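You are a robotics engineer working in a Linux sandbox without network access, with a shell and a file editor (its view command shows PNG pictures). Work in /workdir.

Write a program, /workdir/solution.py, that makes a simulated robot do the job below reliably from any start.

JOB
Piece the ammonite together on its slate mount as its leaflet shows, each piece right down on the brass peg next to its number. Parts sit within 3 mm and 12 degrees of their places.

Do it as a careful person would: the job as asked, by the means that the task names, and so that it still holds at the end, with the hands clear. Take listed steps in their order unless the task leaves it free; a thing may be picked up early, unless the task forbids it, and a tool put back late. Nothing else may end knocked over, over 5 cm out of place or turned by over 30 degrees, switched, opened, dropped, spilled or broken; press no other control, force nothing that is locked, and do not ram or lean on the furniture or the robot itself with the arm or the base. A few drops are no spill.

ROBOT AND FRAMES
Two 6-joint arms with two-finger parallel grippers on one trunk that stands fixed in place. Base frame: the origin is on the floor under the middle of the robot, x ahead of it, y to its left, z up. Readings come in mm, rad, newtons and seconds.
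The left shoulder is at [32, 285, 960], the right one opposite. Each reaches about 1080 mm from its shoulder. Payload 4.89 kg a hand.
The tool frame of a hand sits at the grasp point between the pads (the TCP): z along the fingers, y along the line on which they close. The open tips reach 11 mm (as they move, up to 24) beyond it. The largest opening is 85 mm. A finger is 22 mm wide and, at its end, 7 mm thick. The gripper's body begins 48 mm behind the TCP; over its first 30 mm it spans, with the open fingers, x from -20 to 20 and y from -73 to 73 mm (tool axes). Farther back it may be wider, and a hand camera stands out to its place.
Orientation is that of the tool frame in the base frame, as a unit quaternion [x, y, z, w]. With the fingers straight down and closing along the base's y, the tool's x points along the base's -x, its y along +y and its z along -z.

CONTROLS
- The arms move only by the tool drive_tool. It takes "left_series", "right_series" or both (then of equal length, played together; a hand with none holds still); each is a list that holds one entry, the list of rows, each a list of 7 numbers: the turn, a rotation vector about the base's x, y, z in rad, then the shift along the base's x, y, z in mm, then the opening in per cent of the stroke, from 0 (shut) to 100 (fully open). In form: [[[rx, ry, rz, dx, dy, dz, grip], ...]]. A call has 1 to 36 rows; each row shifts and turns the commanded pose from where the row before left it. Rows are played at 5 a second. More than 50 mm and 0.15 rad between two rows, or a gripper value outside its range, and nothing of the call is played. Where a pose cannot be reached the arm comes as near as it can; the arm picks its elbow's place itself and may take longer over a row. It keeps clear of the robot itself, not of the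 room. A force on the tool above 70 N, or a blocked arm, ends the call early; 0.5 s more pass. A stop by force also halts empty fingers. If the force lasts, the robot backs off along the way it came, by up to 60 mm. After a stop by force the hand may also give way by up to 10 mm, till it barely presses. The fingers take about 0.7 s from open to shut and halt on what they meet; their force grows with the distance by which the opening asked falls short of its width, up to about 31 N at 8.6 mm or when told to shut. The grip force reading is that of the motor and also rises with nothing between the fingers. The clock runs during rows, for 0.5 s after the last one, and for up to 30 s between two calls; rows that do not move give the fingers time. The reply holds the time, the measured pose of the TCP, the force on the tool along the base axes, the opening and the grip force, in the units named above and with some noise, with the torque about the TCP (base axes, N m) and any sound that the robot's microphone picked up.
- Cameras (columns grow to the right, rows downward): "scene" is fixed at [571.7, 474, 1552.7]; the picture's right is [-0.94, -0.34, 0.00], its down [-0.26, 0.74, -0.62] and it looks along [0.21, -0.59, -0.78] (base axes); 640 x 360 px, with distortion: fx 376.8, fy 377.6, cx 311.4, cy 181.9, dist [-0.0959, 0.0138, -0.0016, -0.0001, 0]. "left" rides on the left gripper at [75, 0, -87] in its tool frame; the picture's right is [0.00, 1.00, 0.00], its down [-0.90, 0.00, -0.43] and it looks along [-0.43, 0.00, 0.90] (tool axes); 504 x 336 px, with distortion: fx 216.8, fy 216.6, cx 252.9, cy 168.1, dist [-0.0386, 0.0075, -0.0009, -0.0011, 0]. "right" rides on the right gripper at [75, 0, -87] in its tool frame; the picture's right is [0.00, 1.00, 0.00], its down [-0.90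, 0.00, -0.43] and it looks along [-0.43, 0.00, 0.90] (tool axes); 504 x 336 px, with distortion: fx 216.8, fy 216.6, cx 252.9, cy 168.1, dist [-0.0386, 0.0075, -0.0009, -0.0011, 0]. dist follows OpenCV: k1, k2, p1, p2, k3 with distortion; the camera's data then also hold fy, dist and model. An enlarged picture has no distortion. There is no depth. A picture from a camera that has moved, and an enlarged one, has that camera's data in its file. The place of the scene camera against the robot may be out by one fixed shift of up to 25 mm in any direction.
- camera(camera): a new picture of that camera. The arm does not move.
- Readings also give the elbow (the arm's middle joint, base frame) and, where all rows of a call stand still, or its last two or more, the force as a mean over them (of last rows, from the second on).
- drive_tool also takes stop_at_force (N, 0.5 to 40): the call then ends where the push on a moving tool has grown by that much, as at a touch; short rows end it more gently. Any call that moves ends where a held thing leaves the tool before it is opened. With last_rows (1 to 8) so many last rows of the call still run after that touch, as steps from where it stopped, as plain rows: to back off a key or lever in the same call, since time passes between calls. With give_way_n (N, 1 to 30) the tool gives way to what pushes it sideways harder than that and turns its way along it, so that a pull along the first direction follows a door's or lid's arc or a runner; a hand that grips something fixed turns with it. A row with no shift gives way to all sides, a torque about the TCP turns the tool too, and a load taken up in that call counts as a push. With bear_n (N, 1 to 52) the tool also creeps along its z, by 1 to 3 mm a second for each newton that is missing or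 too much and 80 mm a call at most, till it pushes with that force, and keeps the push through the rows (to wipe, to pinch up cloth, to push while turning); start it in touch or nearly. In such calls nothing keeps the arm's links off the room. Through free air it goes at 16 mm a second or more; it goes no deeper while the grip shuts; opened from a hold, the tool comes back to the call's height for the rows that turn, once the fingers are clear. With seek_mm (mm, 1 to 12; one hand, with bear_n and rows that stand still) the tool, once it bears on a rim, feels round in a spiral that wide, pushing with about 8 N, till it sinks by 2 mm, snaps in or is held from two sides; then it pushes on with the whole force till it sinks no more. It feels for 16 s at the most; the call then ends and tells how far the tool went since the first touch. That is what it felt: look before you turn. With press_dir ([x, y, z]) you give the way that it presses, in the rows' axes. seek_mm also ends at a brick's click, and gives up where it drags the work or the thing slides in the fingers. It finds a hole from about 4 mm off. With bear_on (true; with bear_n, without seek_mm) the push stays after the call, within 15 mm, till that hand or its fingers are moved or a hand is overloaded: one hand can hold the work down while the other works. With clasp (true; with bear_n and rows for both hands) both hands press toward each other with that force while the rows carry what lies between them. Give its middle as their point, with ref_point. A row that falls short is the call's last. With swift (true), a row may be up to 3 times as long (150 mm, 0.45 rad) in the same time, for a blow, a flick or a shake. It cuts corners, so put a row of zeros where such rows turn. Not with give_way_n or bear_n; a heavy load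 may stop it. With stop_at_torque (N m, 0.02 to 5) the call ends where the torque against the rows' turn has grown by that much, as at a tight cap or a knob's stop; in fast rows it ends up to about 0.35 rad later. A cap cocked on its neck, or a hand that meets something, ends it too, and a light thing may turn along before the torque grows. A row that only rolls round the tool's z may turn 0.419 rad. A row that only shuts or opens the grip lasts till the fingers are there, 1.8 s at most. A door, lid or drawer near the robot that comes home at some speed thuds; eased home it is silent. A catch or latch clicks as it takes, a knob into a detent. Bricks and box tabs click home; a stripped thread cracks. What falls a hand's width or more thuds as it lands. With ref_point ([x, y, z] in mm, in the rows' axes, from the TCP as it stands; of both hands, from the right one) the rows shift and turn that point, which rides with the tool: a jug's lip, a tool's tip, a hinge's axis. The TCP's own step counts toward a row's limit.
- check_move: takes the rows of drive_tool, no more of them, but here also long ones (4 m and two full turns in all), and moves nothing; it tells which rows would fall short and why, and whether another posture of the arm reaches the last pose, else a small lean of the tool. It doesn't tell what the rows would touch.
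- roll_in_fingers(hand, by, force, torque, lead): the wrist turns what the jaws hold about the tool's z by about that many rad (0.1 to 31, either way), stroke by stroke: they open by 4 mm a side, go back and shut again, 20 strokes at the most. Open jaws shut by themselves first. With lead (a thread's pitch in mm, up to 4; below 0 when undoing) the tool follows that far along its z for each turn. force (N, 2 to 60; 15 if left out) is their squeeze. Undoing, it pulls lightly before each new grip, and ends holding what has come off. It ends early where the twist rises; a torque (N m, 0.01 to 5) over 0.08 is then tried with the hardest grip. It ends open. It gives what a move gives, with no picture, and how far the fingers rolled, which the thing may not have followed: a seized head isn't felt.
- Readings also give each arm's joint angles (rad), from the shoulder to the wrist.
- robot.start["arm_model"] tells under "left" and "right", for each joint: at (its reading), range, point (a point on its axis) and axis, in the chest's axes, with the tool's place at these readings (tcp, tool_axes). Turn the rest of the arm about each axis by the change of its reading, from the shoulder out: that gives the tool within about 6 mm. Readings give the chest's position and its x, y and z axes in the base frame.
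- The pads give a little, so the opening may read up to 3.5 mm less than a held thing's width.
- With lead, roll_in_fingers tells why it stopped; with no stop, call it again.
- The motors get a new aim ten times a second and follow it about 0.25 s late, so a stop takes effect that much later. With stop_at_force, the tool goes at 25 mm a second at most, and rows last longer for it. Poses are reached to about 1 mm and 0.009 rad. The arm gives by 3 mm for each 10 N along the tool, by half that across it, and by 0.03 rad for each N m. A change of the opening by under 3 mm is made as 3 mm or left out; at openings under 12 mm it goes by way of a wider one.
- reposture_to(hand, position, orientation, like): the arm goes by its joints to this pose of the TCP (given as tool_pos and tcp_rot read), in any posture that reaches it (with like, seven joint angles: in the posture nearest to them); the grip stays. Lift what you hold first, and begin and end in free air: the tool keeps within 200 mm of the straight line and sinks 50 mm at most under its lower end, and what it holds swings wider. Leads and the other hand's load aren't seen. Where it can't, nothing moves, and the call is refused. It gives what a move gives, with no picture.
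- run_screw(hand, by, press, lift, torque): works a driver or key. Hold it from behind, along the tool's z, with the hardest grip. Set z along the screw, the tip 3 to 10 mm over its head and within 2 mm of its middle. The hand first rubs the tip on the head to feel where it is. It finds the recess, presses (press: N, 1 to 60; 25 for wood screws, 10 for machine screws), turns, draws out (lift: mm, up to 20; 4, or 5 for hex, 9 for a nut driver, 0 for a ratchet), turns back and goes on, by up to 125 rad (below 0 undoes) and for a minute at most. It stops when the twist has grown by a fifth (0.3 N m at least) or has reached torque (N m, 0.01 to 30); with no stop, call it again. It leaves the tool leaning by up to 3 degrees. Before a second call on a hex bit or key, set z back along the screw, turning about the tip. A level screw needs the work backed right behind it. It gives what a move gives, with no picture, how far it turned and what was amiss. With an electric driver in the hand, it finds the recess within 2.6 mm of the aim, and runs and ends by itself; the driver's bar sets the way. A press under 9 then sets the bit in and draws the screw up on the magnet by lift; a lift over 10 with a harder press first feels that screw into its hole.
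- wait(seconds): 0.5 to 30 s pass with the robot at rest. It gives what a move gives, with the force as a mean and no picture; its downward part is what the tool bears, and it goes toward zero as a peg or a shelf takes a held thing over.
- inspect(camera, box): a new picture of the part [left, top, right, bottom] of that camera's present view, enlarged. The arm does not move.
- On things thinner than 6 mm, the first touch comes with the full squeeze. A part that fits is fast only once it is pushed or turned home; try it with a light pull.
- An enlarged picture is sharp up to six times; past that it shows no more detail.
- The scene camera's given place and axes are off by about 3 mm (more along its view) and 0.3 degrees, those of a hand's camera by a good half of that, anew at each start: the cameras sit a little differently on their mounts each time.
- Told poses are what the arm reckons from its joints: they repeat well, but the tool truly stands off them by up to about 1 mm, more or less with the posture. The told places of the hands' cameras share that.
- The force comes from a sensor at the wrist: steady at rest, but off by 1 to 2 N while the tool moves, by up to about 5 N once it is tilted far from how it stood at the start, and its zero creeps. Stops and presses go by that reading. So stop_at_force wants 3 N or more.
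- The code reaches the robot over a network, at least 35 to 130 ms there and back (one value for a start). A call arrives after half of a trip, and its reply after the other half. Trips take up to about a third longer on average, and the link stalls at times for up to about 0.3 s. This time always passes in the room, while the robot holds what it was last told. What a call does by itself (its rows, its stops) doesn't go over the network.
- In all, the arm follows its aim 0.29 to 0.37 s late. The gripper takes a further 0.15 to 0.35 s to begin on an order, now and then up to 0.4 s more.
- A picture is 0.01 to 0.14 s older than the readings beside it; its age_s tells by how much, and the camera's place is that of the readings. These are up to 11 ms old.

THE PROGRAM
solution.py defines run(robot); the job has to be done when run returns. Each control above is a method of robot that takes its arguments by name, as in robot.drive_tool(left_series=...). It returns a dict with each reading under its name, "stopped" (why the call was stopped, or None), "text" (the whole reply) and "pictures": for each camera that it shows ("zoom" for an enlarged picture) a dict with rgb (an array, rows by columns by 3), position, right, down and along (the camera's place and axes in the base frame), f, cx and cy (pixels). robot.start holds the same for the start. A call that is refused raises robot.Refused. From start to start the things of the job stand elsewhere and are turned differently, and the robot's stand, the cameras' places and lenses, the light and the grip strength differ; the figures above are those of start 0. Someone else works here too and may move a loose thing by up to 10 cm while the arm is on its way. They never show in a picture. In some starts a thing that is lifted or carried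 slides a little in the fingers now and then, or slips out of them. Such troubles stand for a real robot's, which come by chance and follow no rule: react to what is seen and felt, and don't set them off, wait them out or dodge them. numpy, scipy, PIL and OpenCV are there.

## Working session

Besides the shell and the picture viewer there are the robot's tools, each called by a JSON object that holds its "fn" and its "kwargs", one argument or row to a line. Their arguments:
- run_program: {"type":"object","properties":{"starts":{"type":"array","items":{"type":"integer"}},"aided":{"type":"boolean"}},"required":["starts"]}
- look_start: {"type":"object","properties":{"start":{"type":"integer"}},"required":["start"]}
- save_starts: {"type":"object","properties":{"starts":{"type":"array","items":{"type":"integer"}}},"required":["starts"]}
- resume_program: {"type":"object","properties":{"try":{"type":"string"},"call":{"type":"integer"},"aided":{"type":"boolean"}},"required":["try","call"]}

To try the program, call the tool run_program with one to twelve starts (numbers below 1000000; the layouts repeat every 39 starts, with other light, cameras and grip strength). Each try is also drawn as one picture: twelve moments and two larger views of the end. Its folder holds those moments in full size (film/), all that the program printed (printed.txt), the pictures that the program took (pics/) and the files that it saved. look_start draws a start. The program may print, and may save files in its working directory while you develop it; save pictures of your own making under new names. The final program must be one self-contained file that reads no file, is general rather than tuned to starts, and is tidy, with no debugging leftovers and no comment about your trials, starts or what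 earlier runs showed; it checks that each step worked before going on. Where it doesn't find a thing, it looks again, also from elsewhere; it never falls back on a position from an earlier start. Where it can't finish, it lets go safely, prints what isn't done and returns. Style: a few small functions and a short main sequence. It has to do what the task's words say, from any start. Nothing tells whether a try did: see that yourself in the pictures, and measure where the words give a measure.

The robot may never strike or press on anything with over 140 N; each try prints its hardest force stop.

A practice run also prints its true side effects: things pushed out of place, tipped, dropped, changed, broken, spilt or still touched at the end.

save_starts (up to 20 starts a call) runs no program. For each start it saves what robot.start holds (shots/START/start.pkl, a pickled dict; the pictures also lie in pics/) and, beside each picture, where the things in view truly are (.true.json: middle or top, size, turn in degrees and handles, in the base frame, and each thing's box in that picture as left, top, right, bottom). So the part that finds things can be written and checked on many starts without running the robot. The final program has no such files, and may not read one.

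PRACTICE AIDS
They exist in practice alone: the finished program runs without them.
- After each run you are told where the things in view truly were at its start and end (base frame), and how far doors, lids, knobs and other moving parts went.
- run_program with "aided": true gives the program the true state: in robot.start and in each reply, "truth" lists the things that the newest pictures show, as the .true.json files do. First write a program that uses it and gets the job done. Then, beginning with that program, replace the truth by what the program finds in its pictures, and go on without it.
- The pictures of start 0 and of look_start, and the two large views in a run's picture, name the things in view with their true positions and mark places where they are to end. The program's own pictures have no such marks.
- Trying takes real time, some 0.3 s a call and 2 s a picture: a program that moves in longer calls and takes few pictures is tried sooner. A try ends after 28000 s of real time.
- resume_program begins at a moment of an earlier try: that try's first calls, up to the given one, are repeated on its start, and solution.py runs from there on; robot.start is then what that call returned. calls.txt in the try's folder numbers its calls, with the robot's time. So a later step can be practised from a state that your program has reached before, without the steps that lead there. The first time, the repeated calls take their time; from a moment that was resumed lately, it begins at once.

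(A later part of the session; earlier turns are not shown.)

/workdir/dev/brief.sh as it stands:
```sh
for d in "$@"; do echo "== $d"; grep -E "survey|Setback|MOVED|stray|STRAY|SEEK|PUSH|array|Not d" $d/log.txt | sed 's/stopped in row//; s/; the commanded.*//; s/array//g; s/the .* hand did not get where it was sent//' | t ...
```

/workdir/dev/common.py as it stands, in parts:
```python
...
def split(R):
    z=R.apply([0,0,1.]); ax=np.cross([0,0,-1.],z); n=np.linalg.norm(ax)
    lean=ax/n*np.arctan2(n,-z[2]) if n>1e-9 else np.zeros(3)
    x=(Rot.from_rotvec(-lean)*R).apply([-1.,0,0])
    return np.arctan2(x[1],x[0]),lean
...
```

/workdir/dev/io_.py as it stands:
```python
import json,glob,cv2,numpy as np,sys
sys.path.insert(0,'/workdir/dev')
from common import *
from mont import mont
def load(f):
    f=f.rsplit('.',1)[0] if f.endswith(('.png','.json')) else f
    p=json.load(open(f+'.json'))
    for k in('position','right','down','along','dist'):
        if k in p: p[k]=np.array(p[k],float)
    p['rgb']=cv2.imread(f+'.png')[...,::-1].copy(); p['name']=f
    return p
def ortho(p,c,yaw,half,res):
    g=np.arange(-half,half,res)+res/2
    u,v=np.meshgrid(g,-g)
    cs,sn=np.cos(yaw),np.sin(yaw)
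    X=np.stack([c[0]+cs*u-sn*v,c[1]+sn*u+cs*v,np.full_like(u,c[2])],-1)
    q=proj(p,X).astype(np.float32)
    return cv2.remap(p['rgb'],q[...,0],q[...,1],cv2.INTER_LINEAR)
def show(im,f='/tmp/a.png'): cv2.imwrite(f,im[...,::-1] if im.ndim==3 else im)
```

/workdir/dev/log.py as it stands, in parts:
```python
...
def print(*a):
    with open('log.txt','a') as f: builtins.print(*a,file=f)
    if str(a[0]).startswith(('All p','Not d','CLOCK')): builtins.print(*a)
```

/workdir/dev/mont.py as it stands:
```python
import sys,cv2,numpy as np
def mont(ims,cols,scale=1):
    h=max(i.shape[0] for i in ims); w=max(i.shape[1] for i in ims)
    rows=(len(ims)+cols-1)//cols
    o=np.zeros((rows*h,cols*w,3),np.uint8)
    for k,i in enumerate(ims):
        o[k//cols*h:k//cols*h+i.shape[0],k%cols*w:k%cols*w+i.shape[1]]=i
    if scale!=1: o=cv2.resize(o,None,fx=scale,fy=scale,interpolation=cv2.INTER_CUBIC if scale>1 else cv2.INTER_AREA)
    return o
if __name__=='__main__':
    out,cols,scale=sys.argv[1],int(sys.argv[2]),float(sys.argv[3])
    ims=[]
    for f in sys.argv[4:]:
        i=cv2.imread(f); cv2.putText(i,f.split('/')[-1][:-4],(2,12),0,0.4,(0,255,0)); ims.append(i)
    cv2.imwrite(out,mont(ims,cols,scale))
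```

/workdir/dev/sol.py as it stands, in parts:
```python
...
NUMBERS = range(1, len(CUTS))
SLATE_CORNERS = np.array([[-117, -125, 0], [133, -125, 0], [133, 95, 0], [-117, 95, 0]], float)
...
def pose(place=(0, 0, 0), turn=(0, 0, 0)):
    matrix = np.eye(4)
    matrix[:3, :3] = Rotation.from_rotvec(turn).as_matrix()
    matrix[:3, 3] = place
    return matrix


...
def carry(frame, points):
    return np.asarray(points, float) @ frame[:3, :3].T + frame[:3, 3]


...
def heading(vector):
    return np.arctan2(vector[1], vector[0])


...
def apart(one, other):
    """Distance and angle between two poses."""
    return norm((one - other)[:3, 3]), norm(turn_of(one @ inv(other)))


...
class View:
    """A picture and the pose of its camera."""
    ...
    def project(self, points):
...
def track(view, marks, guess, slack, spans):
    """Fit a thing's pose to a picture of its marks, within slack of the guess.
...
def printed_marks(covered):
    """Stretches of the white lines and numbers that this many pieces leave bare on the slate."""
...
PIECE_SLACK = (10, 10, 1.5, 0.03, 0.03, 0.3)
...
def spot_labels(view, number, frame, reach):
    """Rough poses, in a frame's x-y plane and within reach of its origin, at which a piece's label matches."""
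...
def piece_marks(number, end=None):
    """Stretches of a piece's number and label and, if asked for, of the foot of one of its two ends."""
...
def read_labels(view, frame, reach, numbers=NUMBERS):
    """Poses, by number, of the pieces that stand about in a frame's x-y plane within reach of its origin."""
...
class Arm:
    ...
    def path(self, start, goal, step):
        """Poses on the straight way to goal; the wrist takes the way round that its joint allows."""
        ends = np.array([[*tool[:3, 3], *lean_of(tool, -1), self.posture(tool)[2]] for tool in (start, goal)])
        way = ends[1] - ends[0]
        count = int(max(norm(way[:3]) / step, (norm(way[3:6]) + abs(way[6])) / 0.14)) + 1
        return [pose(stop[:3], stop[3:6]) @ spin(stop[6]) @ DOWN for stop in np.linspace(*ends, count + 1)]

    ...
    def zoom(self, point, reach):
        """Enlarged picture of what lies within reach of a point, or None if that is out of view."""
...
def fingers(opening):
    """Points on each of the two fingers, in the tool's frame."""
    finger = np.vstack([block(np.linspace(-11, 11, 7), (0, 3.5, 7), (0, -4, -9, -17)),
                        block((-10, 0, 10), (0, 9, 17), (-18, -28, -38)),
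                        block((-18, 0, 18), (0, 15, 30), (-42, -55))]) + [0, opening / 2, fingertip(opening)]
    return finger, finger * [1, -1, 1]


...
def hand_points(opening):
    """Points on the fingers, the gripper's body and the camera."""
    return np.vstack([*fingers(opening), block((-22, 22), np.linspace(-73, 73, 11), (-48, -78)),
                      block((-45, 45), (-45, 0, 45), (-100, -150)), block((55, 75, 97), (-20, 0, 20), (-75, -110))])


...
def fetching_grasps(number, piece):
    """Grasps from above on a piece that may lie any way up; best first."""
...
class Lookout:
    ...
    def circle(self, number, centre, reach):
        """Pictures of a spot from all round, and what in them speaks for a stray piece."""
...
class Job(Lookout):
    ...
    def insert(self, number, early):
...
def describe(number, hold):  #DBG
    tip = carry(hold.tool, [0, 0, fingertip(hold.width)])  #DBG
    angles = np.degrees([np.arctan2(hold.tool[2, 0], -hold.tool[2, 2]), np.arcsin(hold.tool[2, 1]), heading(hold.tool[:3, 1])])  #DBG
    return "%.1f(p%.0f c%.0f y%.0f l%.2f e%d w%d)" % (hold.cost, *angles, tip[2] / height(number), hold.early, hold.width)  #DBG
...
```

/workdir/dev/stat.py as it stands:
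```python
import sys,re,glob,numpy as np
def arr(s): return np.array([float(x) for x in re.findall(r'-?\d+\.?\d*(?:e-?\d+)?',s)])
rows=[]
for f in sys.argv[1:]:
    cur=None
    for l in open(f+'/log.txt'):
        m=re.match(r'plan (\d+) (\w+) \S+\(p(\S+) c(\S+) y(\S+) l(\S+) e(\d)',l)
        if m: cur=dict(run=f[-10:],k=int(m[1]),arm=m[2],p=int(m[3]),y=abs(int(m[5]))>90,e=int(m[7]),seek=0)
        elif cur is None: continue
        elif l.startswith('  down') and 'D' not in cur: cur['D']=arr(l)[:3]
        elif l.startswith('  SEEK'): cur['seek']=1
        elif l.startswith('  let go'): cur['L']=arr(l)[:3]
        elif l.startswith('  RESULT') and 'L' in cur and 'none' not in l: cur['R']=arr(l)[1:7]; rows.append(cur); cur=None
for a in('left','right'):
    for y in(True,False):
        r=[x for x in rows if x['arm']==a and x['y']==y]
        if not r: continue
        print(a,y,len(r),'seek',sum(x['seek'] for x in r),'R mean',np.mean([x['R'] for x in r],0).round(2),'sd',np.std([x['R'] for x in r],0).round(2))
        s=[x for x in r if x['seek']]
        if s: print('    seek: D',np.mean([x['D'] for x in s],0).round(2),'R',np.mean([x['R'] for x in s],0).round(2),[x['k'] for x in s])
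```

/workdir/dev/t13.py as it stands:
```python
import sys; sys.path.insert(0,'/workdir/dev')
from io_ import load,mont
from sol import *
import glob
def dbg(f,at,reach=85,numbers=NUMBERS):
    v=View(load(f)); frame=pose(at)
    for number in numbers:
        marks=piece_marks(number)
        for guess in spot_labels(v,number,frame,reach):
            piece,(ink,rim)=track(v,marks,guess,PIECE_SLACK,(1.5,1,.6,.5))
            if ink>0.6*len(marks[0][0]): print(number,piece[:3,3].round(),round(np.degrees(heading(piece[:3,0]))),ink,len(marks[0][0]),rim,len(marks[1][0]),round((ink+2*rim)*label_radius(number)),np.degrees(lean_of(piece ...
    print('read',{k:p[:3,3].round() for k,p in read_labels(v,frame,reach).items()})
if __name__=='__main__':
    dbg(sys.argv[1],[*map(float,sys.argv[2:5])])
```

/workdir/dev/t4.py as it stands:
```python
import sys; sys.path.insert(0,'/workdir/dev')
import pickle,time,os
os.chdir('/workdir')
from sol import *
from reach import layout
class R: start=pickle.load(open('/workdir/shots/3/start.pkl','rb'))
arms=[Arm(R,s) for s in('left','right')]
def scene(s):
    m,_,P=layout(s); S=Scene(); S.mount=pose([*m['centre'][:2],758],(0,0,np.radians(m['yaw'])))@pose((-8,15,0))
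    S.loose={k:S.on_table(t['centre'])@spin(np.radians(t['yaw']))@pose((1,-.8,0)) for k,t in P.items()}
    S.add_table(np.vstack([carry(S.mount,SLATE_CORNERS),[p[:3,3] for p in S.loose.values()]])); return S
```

{"fn": "run_program", "kwargs": {
  "starts": [7,5,16,23],
  "aided": true
}}

```text
start 7: the program ran to its end; ended at 951 s after 537 calls; force stops 0; side effects: none; picture: runs/015_start7/film.png
truly, at the start (base frame, mm): slate mount middle [824.0, -20.0, 754.0], turned -95.0 degrees; ammonite piece middle [872.0, -188.0, 750.0], turned 156.0 degrees; ammonite piece middle [887.0, 297.0, 750.0], turned -145.0 degrees; ammonite piece middle [744.0, -290.0, 751.0], turned 65.0 degrees; ammonite piece middle [1030.0, 174.0, 751.0], turned -45.0 degrees; ammonite piece middle [749.0, 271.0, 752.0], turned 80.0 degrees; ammonite piece middle [991.0, -175.0, 753.0], turned 145.0 degrees; ammonite piece middle [972.0, -391.0, 754.0], turned -137.0 degrees; ammonite piece middle [812.0, 190.0, 754.0], turned -161.0 degrees; ammonite piece middle [835.0, -381.0, 755.0], turned 153.0 degrees; ammonite piece middle [890.0, 167.0, 756.0], turned -52.0 degrees; ammonite piece middle [758.0, -218.0, 757.0], turned -134.0 degrees; ammonite piece middle [821.0, 260.0, 758.0], turned -86.0 degrees; ammonite piece middle [891.0, -289.0, 759.0], turned 161.0 degrees; ammonite piece middle [733.0, 166.0, 760.0], turned 5.0 degrees
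truly, at the end (base frame, mm): slate mount middle [824.0, -20.0, 754.0], turned -95.0 degrees; ammonite piece middle [839.0, 15.0, 768.0], turned 88.0 degrees; ammonite piece middle [816.0, 9.0, 768.0], turned 136.0 degrees; ammonite piece middle [804.0, -14.0, 769.0], turned -179.0 degrees; ammonite piece middle [812.0, -40.0, 769.0], turned -136.0 degrees; ammonite piece middle [837.0, -54.0, 770.0], turned -94.0 degrees; ammonite piece middle [866.0, -49.0, 771.0], turned -54.0 degrees; ammonite piece middle [886.0, -25.0, 772.0], turned -15.0 degrees; ammonite piece middle [887.0, 7.0, 772.0], turned 22.0 degrees; ammonite piece middle [866.0, 35.0, 773.0], turned 59.0 degrees; ammonite piece middle [833.0, 47.0, 774.0], turned 94.0 degrees; ammonite piece middle [798.0, 36.0, 775.0], turned 127.0 degrees; ammonite piece middle [773.0, 8.0, 776.0], turned 161.0 degrees; ammonite piece middle [769.0, -31.0, 777.0], turned -168.0 degrees; ammonite piece middle [785.0, -69.0, 778.0], turned -134.0 degrees
All pieces are on their pegs.
CLOCK 950.7

start 5: the program ran to its end; ended at 3360 s after 1703 calls; force stops 0; side effects: none; picture: runs/015_start5/film.png
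truly, at the start (base frame, mm): slate mount middle [890.0, 69.0, 754.0], turned -87.0 degrees; ammonite piece middle [804.0, -153.0, 750.0], turned 141.0 degrees; ammonite piece middle [894.0, 373.0, 750.0], turned -174.0 degrees; ammonite piece middle [691.0, -270.0, 751.0], turned -24.0 degrees; ammonite piece middle [1012.0, 297.0, 751.0], turned 118.0 degrees; ammonite piece middle [677.0, 413.0, 752.0], turned -91.0 degrees; ammonite piece middle [897.0, -102.0, 753.0], turned 74.0 degrees; ammonite piece middle [932.0, -225.0, 754.0], turned 27.0 degrees; ammonite piece middle [703.0, 122.0, 754.0], turned 169.0 degrees; ammonite piece middle [834.0, -248.0, 755.0], turned -113.0 degrees; ammonite piece middle [880.0, 257.0, 756.0], turned -128.0 degrees; ammonite piece middle [715.0, -5.0, 757.0], turned -118.0 degrees; ammonite piece middle [706.0, 295.0, 758.0], turned 144.0 degrees; ammonite piece middle [992.0, -127.0, 759.0], turned 140.0 degrees; ammonite piece middle [718.0, 198.0, 760.0], turned -134.0 degrees
truly, at the end (base frame, mm): slate mount middle [890.0, 69.0, 754.0], turned -87.0 degrees; ammonite piece middle [900.0, 107.0, 768.0], turned 88.0 degrees; ammonite piece middle [877.0, 97.0, 768.0], turned 142.0 degrees; ammonite piece middle [869.0, 72.0, 769.0], turned -172.0 degrees; ammonite piece middle [677.0, 47.0, 751.0], turned 173.0 degrees; ammonite piece middle [677.0, 413.0, 752.0], turned -91.0 degrees; ammonite piece middle [897.0, -102.0, 753.0], turned 74.0 degrees; ammonite piece middle [932.0, -225.0, 754.0], turned 27.0 degrees; ammonite piece middle [703.0, 122.0, 754.0], turned 169.0 degrees; ammonite piece middle [834.0, -248.0, 755.0], turned -113.0 degrees; ammonite piece middle [880.0, 257.0, 756.0], turned -128.0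 degrees; ammonite piece middle [715.0, -5.0, 757.0], turned -118.0 degrees; ammonite piece middle [706.0, 295.0, 758.0], turned 144.0 degrees; ammonite piece middle [992.0, -127.0, 759.0], turned 140.0 degrees; ammonite piece middle [718.0, 198.0, 760.0], turned -134.0 degrees
Not done (too many setbacks); pieces not fitted: [4, 5, 6, 7, 8, 9, 10, 11, 12, 13, 14]
CLOCK 3360.2

start 16: the program ran to its end; ended at 792 s after 447 calls; force stops 0; side effects: none; picture: runs/015_start16/film.png
truly, at the start (base frame, mm): slate mount middle [876.0, -34.0, 754.0], turned -83.0 degrees; ammonite piece middle [817.0, -230.0, 750.0], turned 20.0 degrees; ammonite piece middle [929.0, 278.0, 750.0], turned -150.0 degrees; ammonite piece middle [713.0, -391.0, 751.0], turned 176.0 degrees; ammonite piece middle [1068.0, 187.0, 751.0], turned 39.0 degrees; ammonite piece middle [703.0, 312.0, 752.0], turned 141.0 degrees; ammonite piece middle [886.0, -248.0, 753.0], turned 12.0 degrees; ammonite piece middle [1004.0, -359.0, 754.0], turned 67.0 degrees; ammonite piece middle [821.0, 171.0, 754.0], turned -178.0 degrees; ammonite piece middle [857.0, -364.0, 755.0], turned 139.0 degrees; ammonite piece middle [917.0, 182.0, 756.0], turned -179.0 degrees; ammonite piece middle [704.0, -245.0, 757.0], turned -75.0 degrees; ammonite piece middle [799.0, 254.0, 758.0], turned -141.0 degrees; ammonite piece middle [960.0, -271.0, 759.0], turned 139.0 degrees; ammonite piece middle [704.0, 205.0, 760.0], turned -69.0 degrees
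truly, at the end (base frame, mm): slate mount middle [876.0, -34.0, 754.0], turned -83.0 degrees; ammonite piece middle [884.0, 5.0, 768.0], turned 92.0 degrees; ammonite piece middle [862.0, -7.0, 768.0], turned 145.0 degrees; ammonite piece middle [713.0, -391.0, 751.0], turned 176.0 degrees; ammonite piece middle [1068.0, 187.0, 751.0], turned 39.0 degrees; ammonite piece middle [703.0, 312.0, 752.0], turned 141.0 degrees; ammonite piece middle [886.0, -248.0, 753.0], turned 12.0 degrees; ammonite piece middle [1004.0, -359.0, 754.0], turned 67.0 degrees; ammonite piece middle [821.0, 171.0, 754.0], turned -178.0 degrees; ammonite piece middle [857.0, -364.0, 755.0], turned 139.0 degrees; ammonite piece middle [917.0, 182.0, 756.0], turned -179.0 degrees; ammonite piece middle [704.0, -245.0, 757.0], turned -75.0 degrees; ammonite piece middle [799.0, 254.0, 758.0], turned -141.0 degrees; ammonite piece middle [960.0, -271.0, 759.0], turned 139.0 degrees; ammonite piece middle [704.0, 205.0, 760.0], turned -69.0 degrees
Not done (too many setbacks); pieces not fitted: [3, 4, 5, 6, 7, 8, 9, 10, 11, 12, 13, 14]
CLOCK 792.0

start 23: the program ran to its end; ended at 1009 s after 587 calls; force stops 0; side effects: none; picture: runs/015_start23/film.png
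truly, at the start (base frame, mm): slate mount middle [836.0, 67.0, 754.0], turned -92.0 degrees; ammonite piece middle [822.0, -133.0, 750.0], turned -65.0 degrees; ammonite piece middle [965.0, 353.0, 750.0], turned -146.0 degrees; ammonite piece middle [812.0, -259.0, 751.0], turned 58.0 degrees; ammonite piece middle [1009.0, 290.0, 751.0], turned -31.0 degrees; ammonite piece middle [701.0, 405.0, 752.0], turned 52.0 degrees; ammonite piece middle [1011.0, -18.0, 753.0], turned 68.0 degrees; ammonite piece middle [929.0, -249.0, 754.0], turned 6.0 degrees; ammonite piece middle [792.0, 286.0, 754.0], turned -104.0 degrees; ammonite piece middle [758.0, -178.0, 755.0], turned -179.0 degrees; ammonite piece middle [863.0, 250.0, 756.0], turned -160.0 degrees; ammonite piece middle [740.0, -107.0, 757.0], turned 75.0 degrees; ammonite piece middle [805.0, 360.0, 758.0], turned 15.0 degrees; ammonite piece middle [1010.0, -163.0, 759.0], turned 20.0 degrees; ammonite piece middle [685.0, 250.0, 760.0], turned -103.0 degrees
truly, at the end (base frame, mm): slate mount middle [836.0, 67.0, 754.0], turned -92.0 degrees; ammonite piece middle [850.0, 103.0, 768.0], turned 86.0 degrees; ammonite piece middle [827.0, 96.0, 768.0], turned 138.0 degrees; ammonite piece middle [816.0, 71.0, 769.0], turned -178.0 degrees; ammonite piece middle [824.0, 45.0, 769.0], turned -133.0 degrees; ammonite piece middle [850.0, 33.0, 770.0], turned -91.0 degrees; ammonite piece middle [878.0, 39.0, 771.0], turned -51.0 degrees; ammonite piece middle [897.0, 65.0, 772.0], turned -12.0 degrees; ammonite piece middle [897.0, 97.0, 772.0], turned 25.0 degrees; ammonite piece middle [876.0, 123.0, 773.0], turned 61.0 degrees; ammonite piece middle [842.0, 134.0, 774.0], turned 97.0 degrees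; ammonite piece middle [808.0, 121.0, 775.0], turned 130.0 degrees; ammonite piece middle [784.0, 93.0, 776.0], turned 164.0 degrees; ammonite piece middle [780.0, 54.0, 777.0], turned -165.0 degrees; ammonite piece middle [799.0, 16.0, 778.0], turned -133.0 degrees
All pieces are on their pegs.
CLOCK 1008.8
```

```bash
cd /workdir; bash dev/brief.sh runs/015_start7 runs/015_start23; bash dev/brief.sh runs/015_start16 | head -12;  bash dev/brief.sh runs/015_start5 | head -48; python dev/stat.py runs/015_start*
```

```text
== runs/015_start7
survey [1, 2, 3, 4, 5, 6, 7, 8, 9, 10, 11, 12, 13, 14]
 SEEK [ 1.68 1.51 -0.05] [0.1, 0.9, 2.2] 3 (left hand): it sank and bears again, or is held from two sides; th
plan 4 left 5.0(p40 c0 y-6 l0.42 e0 w26) (([943., 248., 741.]), ([0., 0., 1.])) 260.5
 MOVED 4 [ 1. -0. -1.]
plan 4 left 6.1(p30 c0 y-96 l0.35 e0 w33) (([923., 208., 741.]), ([0., 0., 1.])) 273.8
 SEEK [-1.56 -0.81 0.27] [-0.3, 0.3, 1.1] 3 (left hand): it sank and bears again, or is held from two sides; t
plan 6 right 2.6(p20 c0 y174 l0.31 e0 w30) (([ 923., -212., 740.]), ([0., 0., 1.])) 394.0
 SEEK [ 0.29 -0.47 0.74] [-0.3, 0.5, 2.3] 3 (right hand): it sank and bears again, or is held from two sides; 
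 SEEK [1.17 2.4 0.15] [-0.1, -0.4, 2.9] 3 (left hand): it sank and bears again, or is held from two sides; the
plan 9 right 0.0(p-0 c0 y-6 l0.19 e0 w38) (([ 743., -112., 758.]), ([0., 0., 1.])) 572.9
 SEEK [0.7 0.99 2.17] [0.2, 0.7, 3.1] 3 (left hand): it sank and bears again, or is held from two sides; the c
 SEEK [2.12 0.03 1.77] [-0.6, 0.3, 1.0] 3 (left hand): it sank and bears again, or is held from two sides; the
 SEEK [3.03 0.55 0.91] [12.2, 3.7, 7.4] None
== runs/015_start23
survey [1, 2, 3, 4, 5, 6, 7, 8, 9, 10, 11, 12, 13, 14]
 SEEK [-1.85 0.69 -0.48] [-0.4, -0.4, 1.4] 3 (left hand): it sank and bears again, or is held from two sides; 
plan 4 left 3.8(p20 c0 y-6 l0.31 e0 w26) (([941., 301., 742.]), ([0., 0., 1.])) 284.7
 MOVED 4 [ 1. -1. -0.]
plan 4 left 4.1(p30 c0 y-6 l0.42 e0 w26) (([941., 301., 742.]), ([0., 0., 1.])) 297.9
plan 6 left 4.7(p-40 c0 y-6 l0.39 e0 w30) (([921., 281., 739.]), ([0., 0., 1.])) 424.9
 SEEK [ 1.98 -0.84 -0.46] [0.2, -0.2, 1.4] 3 (left hand): it sank and bears again, or is held from two sides; 
 SEEK [-1.79 -1.28 -0.27] [-1.2, 1.0, 1.5] 3 (left hand): it sank and bears again, or is held from two sides; 
 SEEK [-1.94 0.49 0.68] [-0.4, -0.6, 1.0] 3 (left hand): it sank and bears again, or is held from two sides; t
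plan 13 right 4.6(p-20 c0 y84 l0.11 e0 w57) (([ 921., -179., 739.]), ([0., 0., 1.])) 783.6
Setback: the mount was not where it had been
== runs/015_start16
survey [1, 2, 4, 5, 6, 7, 8, 10, 11, 12, 13, 14]
 SEEK [-1.53 0.44 0.51] [1.7, 0.3, 1.0] 3 (right hand): it sank and bears again, or is held from two sides; th
 SEEK [-2.14 0.52 -0.05] [-0.8, -0.6, 1.9] 3 (left hand): it sank and bears again, or is held from two sides; 
 stray 3 [887. -10. 762.] -0.01 6
 stray 3 [848. 35. 786.] -0.13 6
 stray 3 [ 953. -268. 789.] -0.03 6
 stray 3 [914. 185. 753.] -0.02 6
 stray 3 [1097. 35. 756.] 0.52 3
 stray 3 [1104. 24. 747.] 0.48 3
 STRAY 3 [1098. 18. 758.] up [ 0.18 0.3 -0.93]
Setback: no way to move piece 3
== runs/015_start5
survey [1, 2, 3, 4, 5, 6, 7, 8, 9, 10, 11, 12, 13, 14]
plan 1 right 0.6(p-0 c0 y174 l0.26 e0 w21) (([ 756., -151., 741.]), ([0., 0., 1.])) 120.7
 MOVED LATE 1 None
 MOVED 1 [61. 65. 0.]
 MOVED 1 [ 0. 1. -0.]
Setback: the fingers missed piece 1
plan 1 right 0.6(p-0 c0 y174 l0.26 e0 w21) (([ 776., -111., 740.]), ([0., 0., 1.])) 209.8
Setback: the fingers missed piece 1
plan 1 left 1.3(p-0 c0 y174 l0.26 e0 w21) (([ 776., -111., 741.]), ([0., 0., 1.])) 252.6
Setback: the fingers missed piece 1
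plan 1 left 1.3(p-0 c0 y-6 l0.26 e0 w21) (([ 776., -111., 740.]), ([0., 0., 1.])) 294.3
Setback: the fingers missed piece 1
plan 1 right 2.5(p-0 c0 y84 l0.19 e0 w34) (([ 776., -111., 739.]), ([0., 0., 1.])) 325.8
 PUSH [-0.87 0.68 -0.92] [2.5, -5.4, 2.3] None
plan 3 right 0.6(p-0 c0 y174 l0.28 e0 w25) (([ 696., -171., 740.]), ([0., 0., 1.])) 445.2
Setback: : 33 (left hand): the held thing left the tool
plan 4 left 2.6(p20 c0 y174 l0.30 e0 w26) (([936., 289., 740.]), ([0., 0., 1.])) 564.1
Setback: : 8 (left hand): the held thing left the tool
 stray 4 [886. 13. 768.] 0.65 6
 stray 4 [887. 14. 768.] 0.64 6
 STRAY 4 [887. 23. 770.] up [ 0.33 -0.94 -0.02]
plan 4 left 2.1(p30 c90 y90 l0.51 e0 w23) (([676., 59., 752.]), ([ 0.3, -0.9, -0. ])) 724.8
 stray 4 [676. 51. 750.] 0.48 6
 stray 4 [674. 49. 750.] 0.47 6
 STRAY 4 [675. 59. 751.] up [ 0.33 -0.94 0.01]
plan 4 left 1.1(p20 c90 y90 l0.51 e0 w23) (([676., 59., 752.]), ([ 0.3, -0.9, -0. ])) 862.5
 stray 4 [677. 50. 750.] 0.48 6
 stray 4 [675. 48. 750.] 0.48 6
 STRAY 4 [676. 59. 752.] up [ 0.34 -0.94 -0.01]
plan 4 left 1.1(p-49 c-90 y-119 l0.51 e0 w23) (([676., 59., 752.]), ([ 0.3, -0.9, -0. ])) 996.0
 stray 4 [677. 48. 750.] 0.48 6
 stray 4 [675. 49. 750.] 0.48 6
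 STRAY 4 [676. 59. 751.] up [ 0.33 -0.94 0.01]
plan 4 left 1.1(p20 c90 y90 l0.51 e0 w23) (([676., 59., 752.]), ([ 0.3, -0.9, -0. ])) 1119.7
 stray 4 [677. 51. 750.] 0.48 6
 stray 4 [675. 49. 750.] 0.48 6
 STRAY 4 [676. 59. 751.] up [ 0.33 -0.94 0.01]
plan 4 left 1.1(p20 c90 y90 l0.51 e0 w23) (([676., 59., 752.]), ([ 0.3, -0.9, -0. ])) 1252.4
 stray 4 [678. 51. 750.] 0.48 6
 stray 4 [676. 49. 750.] 0.48 6
 STRAY 4 [677. 59. 752.] up [ 0.34 -0.94 -0. ]
plan 4 left 1.0(p-49 c-90 y-119 l0.51 e0 w23) (([676., 59., 752.]), ([ 0.3, -0.9, -0. ])) 1384.3
 stray 4 [677. 51. 750.] 0.48 6
 stray 4 [675. 49. 750.] 0.48 6
 STRAY 4 [676. 59. 751.] up [ 0.32 -0.95 -0. ]
plan 4 left 1.1(p20 c90 y90 l0.51 e0 w23) (([676., 59., 752.]), ([ 0.3, -0.9, -0. ])) 1507.7
 stray 4 [676. 51. 750.] 0.48 6
left True 16 seek 9 R mean [ 0.1  -0.21  0.1  -0.06  0.14 -0.01] sd [0.39 0.4  0.28 0.24 0.24 0.42]
    seek: D [-0.04  0.02  6.48] R [ 0.18 -0.08  0.13 -0.03  0.17 -0.07] [2, 2, 8, 12, 2, 8, 9, 10, 12]
left False 6 seek 2 R mean [ 0.05  0.3  -0.01 -0.12  0.08  0.05] sd [0.18 0.48 0.17 0.25 0.25 0.57]
    seek: D [-0.05 -0.13  6.15] R [ 0.14  0.03  0.03 -0.15 -0.15 -0.4 ] [6, 5]
right True 8 seek 2 R mean [-0.29  0.05  0.21  0.01  0.34 -0.4 ] sd [0.33 0.19 0.35 0.21 0.38 0.49]
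    seek: D [-0.32 -0.44  5.74] R [-0.26  0.26  0.24  0.05  0.5  -0.3 ] [1, 6]
right False 3 seek 0 R mean [ 0.33  0.14  0.2  -0.23 -0.03 -0.33] sd [0.2  0.28 0.27 0.12 0.12 0.9 ]
```

```bash
cd /workdir && grep -B4 -A3 SEEK runs/015_start23/log.txt | cut -c1-100 | head -28; grep -B8 "mount was not" runs/015_start23/log.txt | cut -c1-100; grep -m3 -B5 "missed piece 1" runs/015_start5/log.txt | cut -c1-120; python - <<'E'
import json,glob
for f in sorted(glob.glob('/workdir/runs/015_start16/pics/*zoom.json'))[:40]:
    p=json.load(open(f)); 
    if p['position'][1]<-280 and p['position'][0]<900: print(f[-13:],[round(x) for x in p['position']])
E
```

```text
  mount [305 199] [-0.53  1.62 -2.74]
  mount [271 180] [0.11 0.04 0.13]
  in hand [ 0.01  0.01 -0.01] [-0. -0.  0.] 21.6 [0.3, 0.5, -1.4]
  down [-1.29  0.55  5.72] [1.7, -1.5, 0.4] stopped in row 6 (left hand): the force on the tool chan
  SEEK [-1.85  0.69 -0.48] [-0.4, -0.4, 1.4] stopped in row 3 (left hand): it sank and bears again, 
  in hand [-0.02  0.06  0.05] [ 0.1  0.2 -0.2] 21.6 [-0.4, -0.4, 1.4]
  let go at [ 0.35 -0.35 -0.15]
  RESULT 2 [ 0.27 -0.36  0.04] [ 0.1  0.4 -0.4]
--
  mount [146  51] [ 0.13  0.17 -0.03]
  mount [178  74] [-0.08 -0.22  0.07]
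  in hand [0.02 0.01 0.01] [-0. -0. -0.] 29.6 [-0.4, -0.8, -0.3]
  down [0.44 0.22 6.63] [-0.3, 0.0, 0.4] stopped in row 5 (left hand): the force on the tool changed
  SEEK [ 1.98 -0.84 -0.46] [0.2, -0.2, 1.4] stopped in row 3 (left hand): it sank and bears again, o
  in hand [-0.02  0.86  0.79] [0.8 0.2 0.1] 29.6 [0.2, -0.2, 1.4]
  let go at [-0.23  0.48  0.56]
  RESULT 6 [-0.14 -0.5  -0.09] [-0.3 -0.1 -0.1]
--
  mount [62 91] [-0.85  1.77 -2.82]
  mount [40 88] [ 0.09  0.1  -0.  ]
  in hand [-0.02 -0.08  0.05] [-0.1  0.   0.1] 34.9 [-0.5, 0.9, -1.2]
  down [ 0.59 -0.42  6.93] [-0.5, -0.2, 0.7] stopped in row 5 (left hand): the force on the tool cha
  SEEK [-1.79 -1.28 -0.27] [-1.2, 1.0, 1.5] stopped in row 3 (left hand): it sank and bears again, o
  in hand [ 0.09  0.19 -0.05] [-0.2 -0.1 -0.1] 34.9 [-1.2, 1.0, 1.5]
  let go at [-0.23 -0.18 -0.04]
  RESULT 8 [-0.15 -0.29  0.01] [ 0.  -0.1 -0.3]
--
  mount [34 76] [ 0.52  0.2  -0.06]
plan 14 left 1.9(p-0 c0 y174 l0.52 e2 w52) None 870.4
  exact [ 0.4  1.4 -1.8] [683.3 251.1 739.1] [-0.3  0.   0. ]
  gripped 50.8 52 True [-0.4, 0.0, -0.4] None
  in hand [-1.44 -0.36 -0.36] [-0.2  0.2  0.5] 50.8 [-0.2, -0.8, -2.4]
  carry at 35 25 [684. 253. 746.] [799.   2. 760.]
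  in hand [ 0.07 -0.01 -0.02] [ 0.  -0.1  0.1] 50.8 [-0.3, -0.7, -2.1]
  mount [ 8 19] [ 0.25  0.2  -2.82]
mount [849.9  75.6 756.9] 50 179 52
Setback: the mount was not where it had been
plan 1 left 0.4(p-0 c0 y-6 l0.40 e2 w20) None 180.3
  MOVED 1 [ 0.  1. -0.]
plan 1 left 1.1(p-0 c-4 y-6 l0.40 e0 w20) None 183.1
  exact [-0. -1. -1.] [817.4 -84.7 739.2] [-0.1 -0.6  0. ]
  gripped 28.4 20 False [-1.2, 0.4, 2.1] stopped in row 6 (left hand): the force on the tool changed 
Setback: the fingers missed piece 1
--
  RESULT 1 none
  mount [506 369] [-0.13  0.14  0.13]
  RESULT 1 none
plan 1 right 0.6(p-0 c0 y174 l0.26 e0 w21) (array([ 776., -111.,  740.]), array([0., 0., 1.])) 209.8
  gripped 29.2 21 False [-0.7, -0.7, 0.3] stopped in row 6 (right hand): the force on the tool changed
Setback: the fingers missed piece 1
--
  RESULT 1 none
  mount [514 289] [-0.15 -0.    0.11]
  RESULT 1 none
plan 1 left 1.3(p-0 c0 y174 l0.26 e0 w21) (array([ 776., -111.,  741.]), array([0., 0., 1.])) 252.6
  gripped 37.2 21 False [-0.2, -1.1, 0.8] stopped in row 7 (left hand): the force on the tool changed 
Setback: the fingers missed piece 1
039_zoom.json [578, -399, 1046]
041_zoom.json [729, -398, 1046]
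044_zoom.json [844, -399, 1034]
046_zoom.json [883, -400, 1010]
103_zoom.json [830, -291, 942]
105_zoom.json [834, -294, 889]
110_zoom.json [834, -294, 873]
```

```bash
cd /workdir && python - <<'E'
import json,glob
for f in sorted(glob.glob('/workdir/runs/015_start5/pics/*zoom.json'))[28:62]:
    p=json.load(open(f)); print(f[-13:-10],[round(x) for x in p['position']],end=' ')
E
echo; sed -n '5,26p' runs/015_start5/log.txt | cut -c1-130; for n in 039 041; do python dev/t13.py runs/015_start16/pics/${n}_zoom.png 760 -391 740; done
```

```text
083 [743, 303, 1046] 085 [844, 305, 1031] 087 [878, 312, 1007] 090 [888, 450, 1006] 092 [855, 454, 1031] 094 [742, 452, 1045] 097 [593, 453, 1046] 011 [591, 58, 1045] 013 [590, 59, 1044] 015 [590, -92, 1044] 017 [590, 208, 1044] 019 [741, 59, 1045] 021 [682, -53, 1044] 023 [741, 209, 1045] 027 [590, -242, 1046] 102 [857, -99, 935] 032 [590, 359, 1044] 034 [783, 87, 1030] 036 [816, 141, 927] 038 [677, 235, 913] 040 [524, 147, 912] 042 [643, 78, 991] 044 [524, -28, 913] 046 [675, -103, 926] 049 [816, 130, 912] 051 [680, 226, 897] 053 [526, 140, 898] 055 [644, 71, 975] 057 [523, -35, 898] 059 [676, -111, 912] 061 [589, 47, 1044] 076 [591, 59, 1044] 078 [590, 59, 1045] 080 [591, -92, 1045] 
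plan 1 right 0.6(p-0 c0 y174 l0.26 e0 w21) (array([ 756., -151.,  741.]), array([0., 0., 1.])) 120.7
  gripped 20.4 21 True [0.1, 0.2, 0.3] None
  carry at 20 4 [ 804. -151.  748.] [ 756. -151.  741.]
  set down [-0.2 -0.2  1.5] stopped in row 6 (right hand): the force on the tool changed
plan 1 left 0.4(p-0 c0 y-6 l0.40 e2 w20) None 163.5
  MOVED LATE 1 None
plan 1 left 0.4(p-0 c0 y-6 l0.40 e2 w20) None 178.8
  MOVED 1 [61. 65.  0.]
plan 1 left 0.4(p-0 c0 y-6 l0.40 e2 w20) None 180.3
  MOVED 1 [ 0.  1. -0.]
plan 1 left 1.1(p-0 c-4 y-6 l0.40 e0 w20) None 183.1
  exact [-0. -1. -1.] [817.4 -84.7 739.2] [-0.1 -0.6  0. ]
  gripped 28.4 20 False [-1.2, 0.4, 2.1] stopped in row 6 (left hand): the force on the tool changed 
Setback: the fingers missed piece 1
  mount [506 356] [-0.5   0.25 -1.31]
  RESULT 1 none
  mount [495 315] [ 0.33 -0.1  -0.03]
  RESULT 1 none
  mount [506 369] [-0.13  0.14  0.13]
  RESULT 1 none
plan 1 right 0.6(p-0 c0 y174 l0.26 e0 w21) (array([ 776., -111.,  740.]), array([0., 0., 1.])) 209.8
  gripped 29.2 21 False [-0.7, -0.7, 0.3] stopped in row 6 (right hand): the force on the tool changed
2 [ 713. -390.  741.] -11 52 72 3 40 411 [-0. -1.  0.]
2 [ 714. -390.  741.] 178 54 72 0 40 383 [-0. -2.  0.]
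3 [ 712. -390.  741.] 177 73 75 9 40 705 [ 0. -1.  0.]
read {}
read {}
```

```bash
cd /workdir && python - <<'E'
import json,glob,os
fs=sorted(glob.glob('/workdir/runs/015_start5/pics/*zoom.json'),key=lambda f:int(os.path.basename(f).split('_')[0]))
for f in fs[33:58]:
    p=json.load(open(f)); print(os.path.basename(f)[:-10],[round(x) for x in p['position']],end=' ')
E
cat > dev/t16.py <<'E'
import sys; sys.path.insert(0,'/workdir/dev')
from io_ import load
from t4 import *
import glob,os
rows=[]
for run in sys.argv[1:]:
    S=scene(int(run.split('start')[-1]))
    fs=sorted(glob.glob(run+'/pics/*zoom.png'),key=lambda f:int(os.path.basename(f).split('_')[0]))[11:35]
    for f in fs:
        v=View(load(f))
        if v.camera[2,3]<990: continue
        c=v.camera[:3,3]; d=v.camera[:3,:3]@[*((np.array([252,168])-v.centre)/v.focal),1]; at=c+d*(768-c[2])/d[2]; frame=pose((*at[:2],740))
        for number in NUMBERS:
            marks=piece_marks(number)
            for guess in spot_labels(v,number,frame,88):
                piece,(ink,rim)=track(v,marks,guess,PIECE_SLACK,(1.5,1,.6,.5))
                ok=number in S.loose and np.less(apart(piece,S.loose[number]),(7,.3)).all()
                near=[k for k,p in S.loose.items() if apart(piece,p)[0]<14]
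                rows.append((run[-7:],f[-12:-9],number,ok,round(ink/len(marks[0][0]),2),rim,near,piece[:3,3].round()))
pickle.dump(rows,open('/tmp/rows%s.pkl'%os.getpid(),'wb'))
E
export OMP_NUM_THREADS=1 OPENBLAS_NUM_THREADS=1; rm -f /tmp/rows*; python dev/t16.py runs/015_start{16,5,23} runs/012_start25 & python dev/t16.py runs/014_start{0,3,7,10}; wait; python - <<'E'
import pickle,glob
rows=sum((pickle.load(open(f,'rb')) for f in glob.glob('/tmp/rows*')),[])
print(len(rows),sum(r[3] for r in rows))
print('true weak',[(r[0][-2:],r[2],float(r[4]),int(r[5])) for r in rows if r[3] and (r[4]<=.8 or r[5]<=14)])
print('false off-piece',[(r[0][-2:],r[2],float(r[4]),int(r[5])) for r in rows if not r[3] and not r[6] and r[4]>.72])
print('false on-piece',[(r[2],r[6][0],float(r[4]),int(r[5])) for r in rows if not r[3] and r[6] and r[4]>.88])
E
```

```text
094 [742, 452, 1045] 097 [593, 453, 1046] 102 [857, -99, 935] 118 [669, -152, 1047] 123 [703, -207, 932] 125 [703, -205, 879] 129 [704, -203, 934] 131 [751, -127, 932] 133 [750, -120, 934] 136 [749, -119, 879] 142 [815, 90, 952] 143 [815, 89, 952] 144 [815, 89, 952] 147 [860, 31, 952] 148 [860, 31, 952] 149 [860, 31, 952] 151 [856, 144, 952] 152 [856, 144, 952] 153 [856, 144, 952] 155 [687, -54, 1045] 167 [760, 30, 951] 168 [760, 30, 951] 169 [760, 30, 951] 172 [801, -28, 951] 173 [801, -28, 951] 7573 151
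true weak [('16', 3, 0.97, 9), ('16', 9, 0.99, 10), ('t3', 14, 0.26, 3), ('t3', 12, 0.8, 26), ('10', 9, 0.73, 22)]
false off-piece [('16', 7, 0.78, 1), ('16', 7, 0.75, 1), ('t5', 7, 0.78, 3), ('t5', 1, 0.86, 11), ('t5', 7, 0.73, 7), ('23', 1, 1.0, 10), ('23', 2, 0.75, 11), ('23', 7, 0.84, 0), ('25', 2, 0.74, 12), ('25', 7, 0.73, 0), ('25', 7, 0.73, 0), ('25', 7, 0.75, 7), ('25', 7, 0.73, 0), ('25', 7, 0.73, 0), ('t0', 7, 0.73, 1), ('t0', 7, 0.76, 1), ('t0', 1, 0.75, 13), ('t0', 2, 0.74, 15), ('t0', 7, 0.73, 6), ('t3', 7, 0.85, 6), ('t3', 7, 0.76, 0), ('t7', 7, 0.78, 0), ('t7', 7, 0.73, 8), ('10', 1, 0.92, 10), ('10', 2, 0.76, 13), ('10', 2, 0.83, 12), ('10', 3, 0.96, 7), ('10', 7, 0.73, 0), ('10', 7, 0.75, 1)]
false on-piece [(3, 13, 0.97, 5), (12, 13, 0.89, 40), (1, 11, 0.97, 11), (1, 14, 0.9, 10), (1, 12, 0.92, 10), (2, 12, 0.97, 7), (2, 13, 0.9, 15), (3, 13, 0.96, 7), (12, 13, 0.91, 40), (9, 6, 0.91, 7), (1, 11, 0.93, 18), (2, 12, 1.0, 8), (1, 10, 0.97, 12), (3, 13, 0.95, 6), (12, 13, 0.94, 40), (1, 11, 0.93, 15), (1, 12, 0.98, 11), (2, 12, 0.99, 7), (1, 10, 0.97, 11), (2, 12, 1.0, 9), (1, 13, 0.92, 11), (3, 13, 0.97, 4), (12, 13, 0.9, 40), (2, 12, 1.0, 9), (1, 10, 0.98, 11), (3, 13, 0.91, 5), (3, 13, 0.95, 7), (1, 11, 0.98, 15), (2, 12, 0.94, 6), (1, 13, 0.93, 8), (3, 13, 0.93, 4), (1, 13, 0.93, 12), (3, 13, 0.92, 6), (1, 11, 0.92, 17), (1, 12, 0.93, 9), (2, 12, 1.0, 9), (6, 9, 0.89, 3), (3, 13, 0.99, 5), (1, 12, 0.98, 9), (2, 12, 0.94, 12), (6, 9, 0.9, 5), (10, 13, 0.9, 40), (12, 13, 0.89, 40), (9, 6, 0.92, 7), (1, 11, 0.93, 15), (1, 12, 0.93, 11), (2, 12, 0.96, 7)]
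```

```bash
cd /workdir && python - <<'E'
import pickle,glob
rows=sum((pickle.load(open(f,'rb')) for f in glob.glob('/tmp/rows*')),[])
for r in rows:
    if (not r[3] and not r[6] and r[4]>.74 and (r[5]>9 or r[4]>.9)) or (r[3] and r[5]<=16): print(r)
E
P=runs/015_start5/pics; python dev/mont.py /tmp/m.png 3 0.9 $P/133_zoom.png $P/136_zoom.png $P/155_zoom.png runs/015_start16/pics/039_zoom.png runs/015_start16/pics/041_zoom.png $P/125_zoom.png
```

```text
('start16', '039', 3, np.True_, np.float64(0.97), np.int64(9), [3], array([ 712., -390.,  741.]))
('start16', '041', 9, np.True_, np.float64(0.99), np.int64(10), [9], array([ 857., -362.,  740.]))
('start16', '054', 6, np.True_, np.float64(0.99), np.int64(15), [6], array([ 888., -249.,  741.]))
('_start5', '050', 1, np.False_, np.float64(0.86), np.int64(11), [], array([1006., -119.,  741.]))
('start23', '041', 3, np.True_, np.float64(0.99), np.int64(16), [3], array([ 815., -261.,  740.]))
('start23', '049', 1, np.False_, np.float64(1.0), np.int64(10), [], array([1027., -168.,  741.]))
('start23', '049', 2, np.False_, np.float64(0.75), np.int64(11), [], array([1025., -162.,  740.]))
('_start0', '063', 1, np.False_, np.float64(0.75), np.int64(13), [], array([862., -54., 740.]))
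('_start3', '041', 9, np.True_, np.float64(0.99), np.int64(15), [9], array([ 778., -237.,  739.]))
('_start3', '082', 14, np.True_, np.float64(0.26), np.int64(3), [14], array([698., 216., 740.]))
('start10', '048', 1, np.False_, np.float64(0.92), np.int64(10), [], array([1070., -146.,  741.]))
('start10', '048', 2, np.False_, np.float64(0.76), np.int64(13), [], array([1070., -140.,  740.]))
('start10', '048', 2, np.False_, np.float64(0.83), np.int64(12), [], array([1071., -140.,  740.]))
('start10', '048', 3, np.False_, np.float64(0.96), np.int64(7), [], array([1069., -140.,  739.]))
```

View /tmp/m.png

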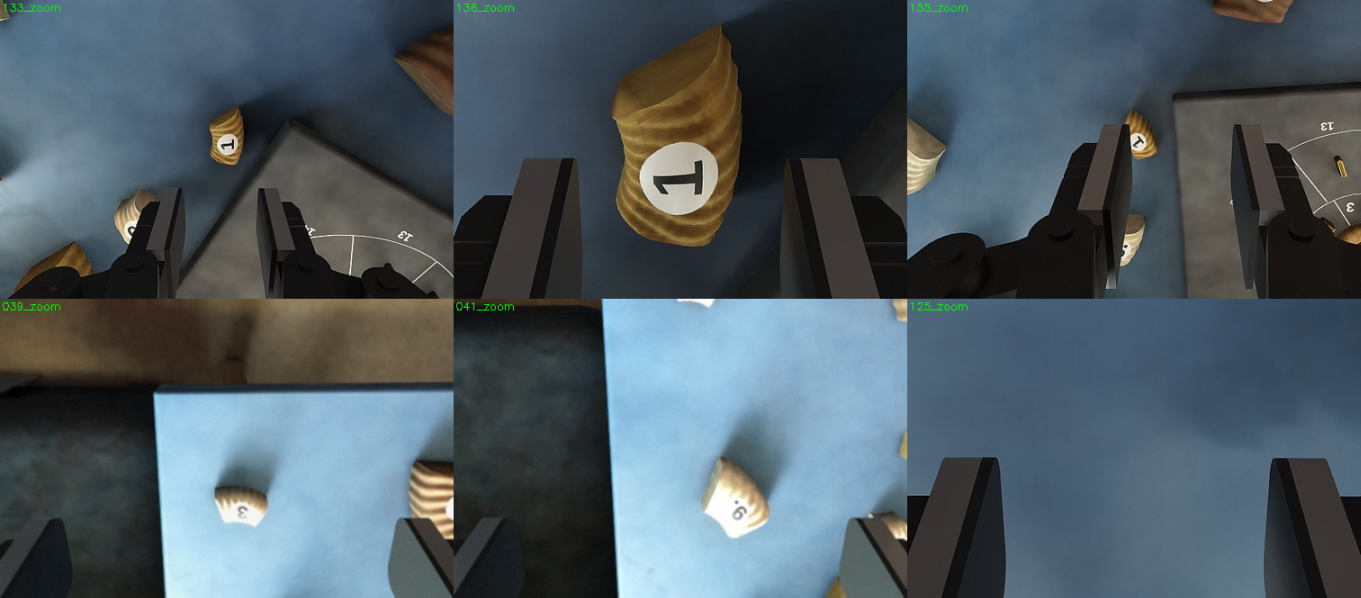

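```bash
cd /workdir && grep -E "calibrated" runs/015_start5/log.txt; awk '$2>183 && $2<196' runs/015_start5/calls.txt | head -8; cat > dev/t17.py <<'E'
import sys; sys.path.insert(0,'/workdir/dev')
from io_ import load
from t4 import *
S=scene(5); print(S.mount[:3,3].round(1))
for n in ('133','136','155'):
    v=View(load(f'runs/015_start5/pics/{n}_zoom.png'))
    p=read_labels(v,pose((817,-85,740)),30).get(1)
    m,f=track(v,printed_marks(0),S.mount,(10,10,2,.004,.004,.1),(5,3,2,1))
    print(n,f,m[:3,3].round(1),None if p is None else (p[:3,3].round(1),np.degrees(heading(p[:3,0])).round(),carry(inv(m),p[:3,3]).round(1)))
    if n=='133': P=p
    im=v.rgb[...,::-1].astype(np.uint8).copy()
    for z in (0,-18): cv2.polylines(im,[v.project(carry(m,SLATE_CORNERS+[0,0,z])).astype(np.int32)],True,(0,255,0),1)
    a=arms[0]
    for f in fingers(29 if n!='155' else 37):
        for q in v.project(carry(v.told@inv(a.mounting),f)): cv2.circle(im,tuple(q.astype(int)),1,(0,0,255),-1)
    cv2.imwrite(f'/tmp/o{n}.png',im)
for h in fetching_grasps(1,P)[:2]:
    for op in (29,37):
        q=carry(inv(S.mount)@P@h.tool,hand_points(op)); low=q[q[:,2]<0]; print(describe(1,h),op,'clear',(low[:,0].min()-133).round(1))
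E
python dev/t17.py; python dev/mont.py /tmp/m.png 3 1 /tmp/o133.png /tmp/o136.png /tmp/o155.png
```

```text
calibrated left [0.27 1.27 1.  ] [903.22  78.48 757.51] 0.042477414
calibrated right [-1.91  1.05 -0.61] [903.53  78.19 758.78] 0.04671918
105 183.1 s drive_tool
106 183.2 s inspect
107 185.5 s drive_tool
108 185.5 s inspect
109 189.5 s drive_tool
110 189.5 s inspect
111 191.4 s drive_tool
112 192.7 s drive_tool
[904.6  77.8 758. ]
133 [np.int64(74), np.int64(80)] [902.8  77.3 758. ] (array([816.2, -86. , 740.1]), np.float64(130.0), array([158.2, -95.4, -18.9]))
136 [np.int64(0), np.int64(0)] [904.6  77.8 758. ] (array([816.2, -85.9, 740. ]), np.float64(130.0), array([158.8, -96.8, -18. ]))
155 [np.int64(77), np.int64(60)] [902.4  78.  759.1] (array([816.1, -85.1, 740.5]), np.float64(130.0), array([157.9, -95.4, -18.8]))
0.1(p-0 c0 y174 l0.05 e0 w21) 29 clear 2.7
0.1(p-0 c0 y174 l0.05 e0 w21) 37 clear -0.7
0.1(p-0 c0 y-6 l0.05 e0 w21) 29 clear 2.7
0.1(p-0 c0 y-6 l0.05 e0 w21) 37 clear -0.7
```

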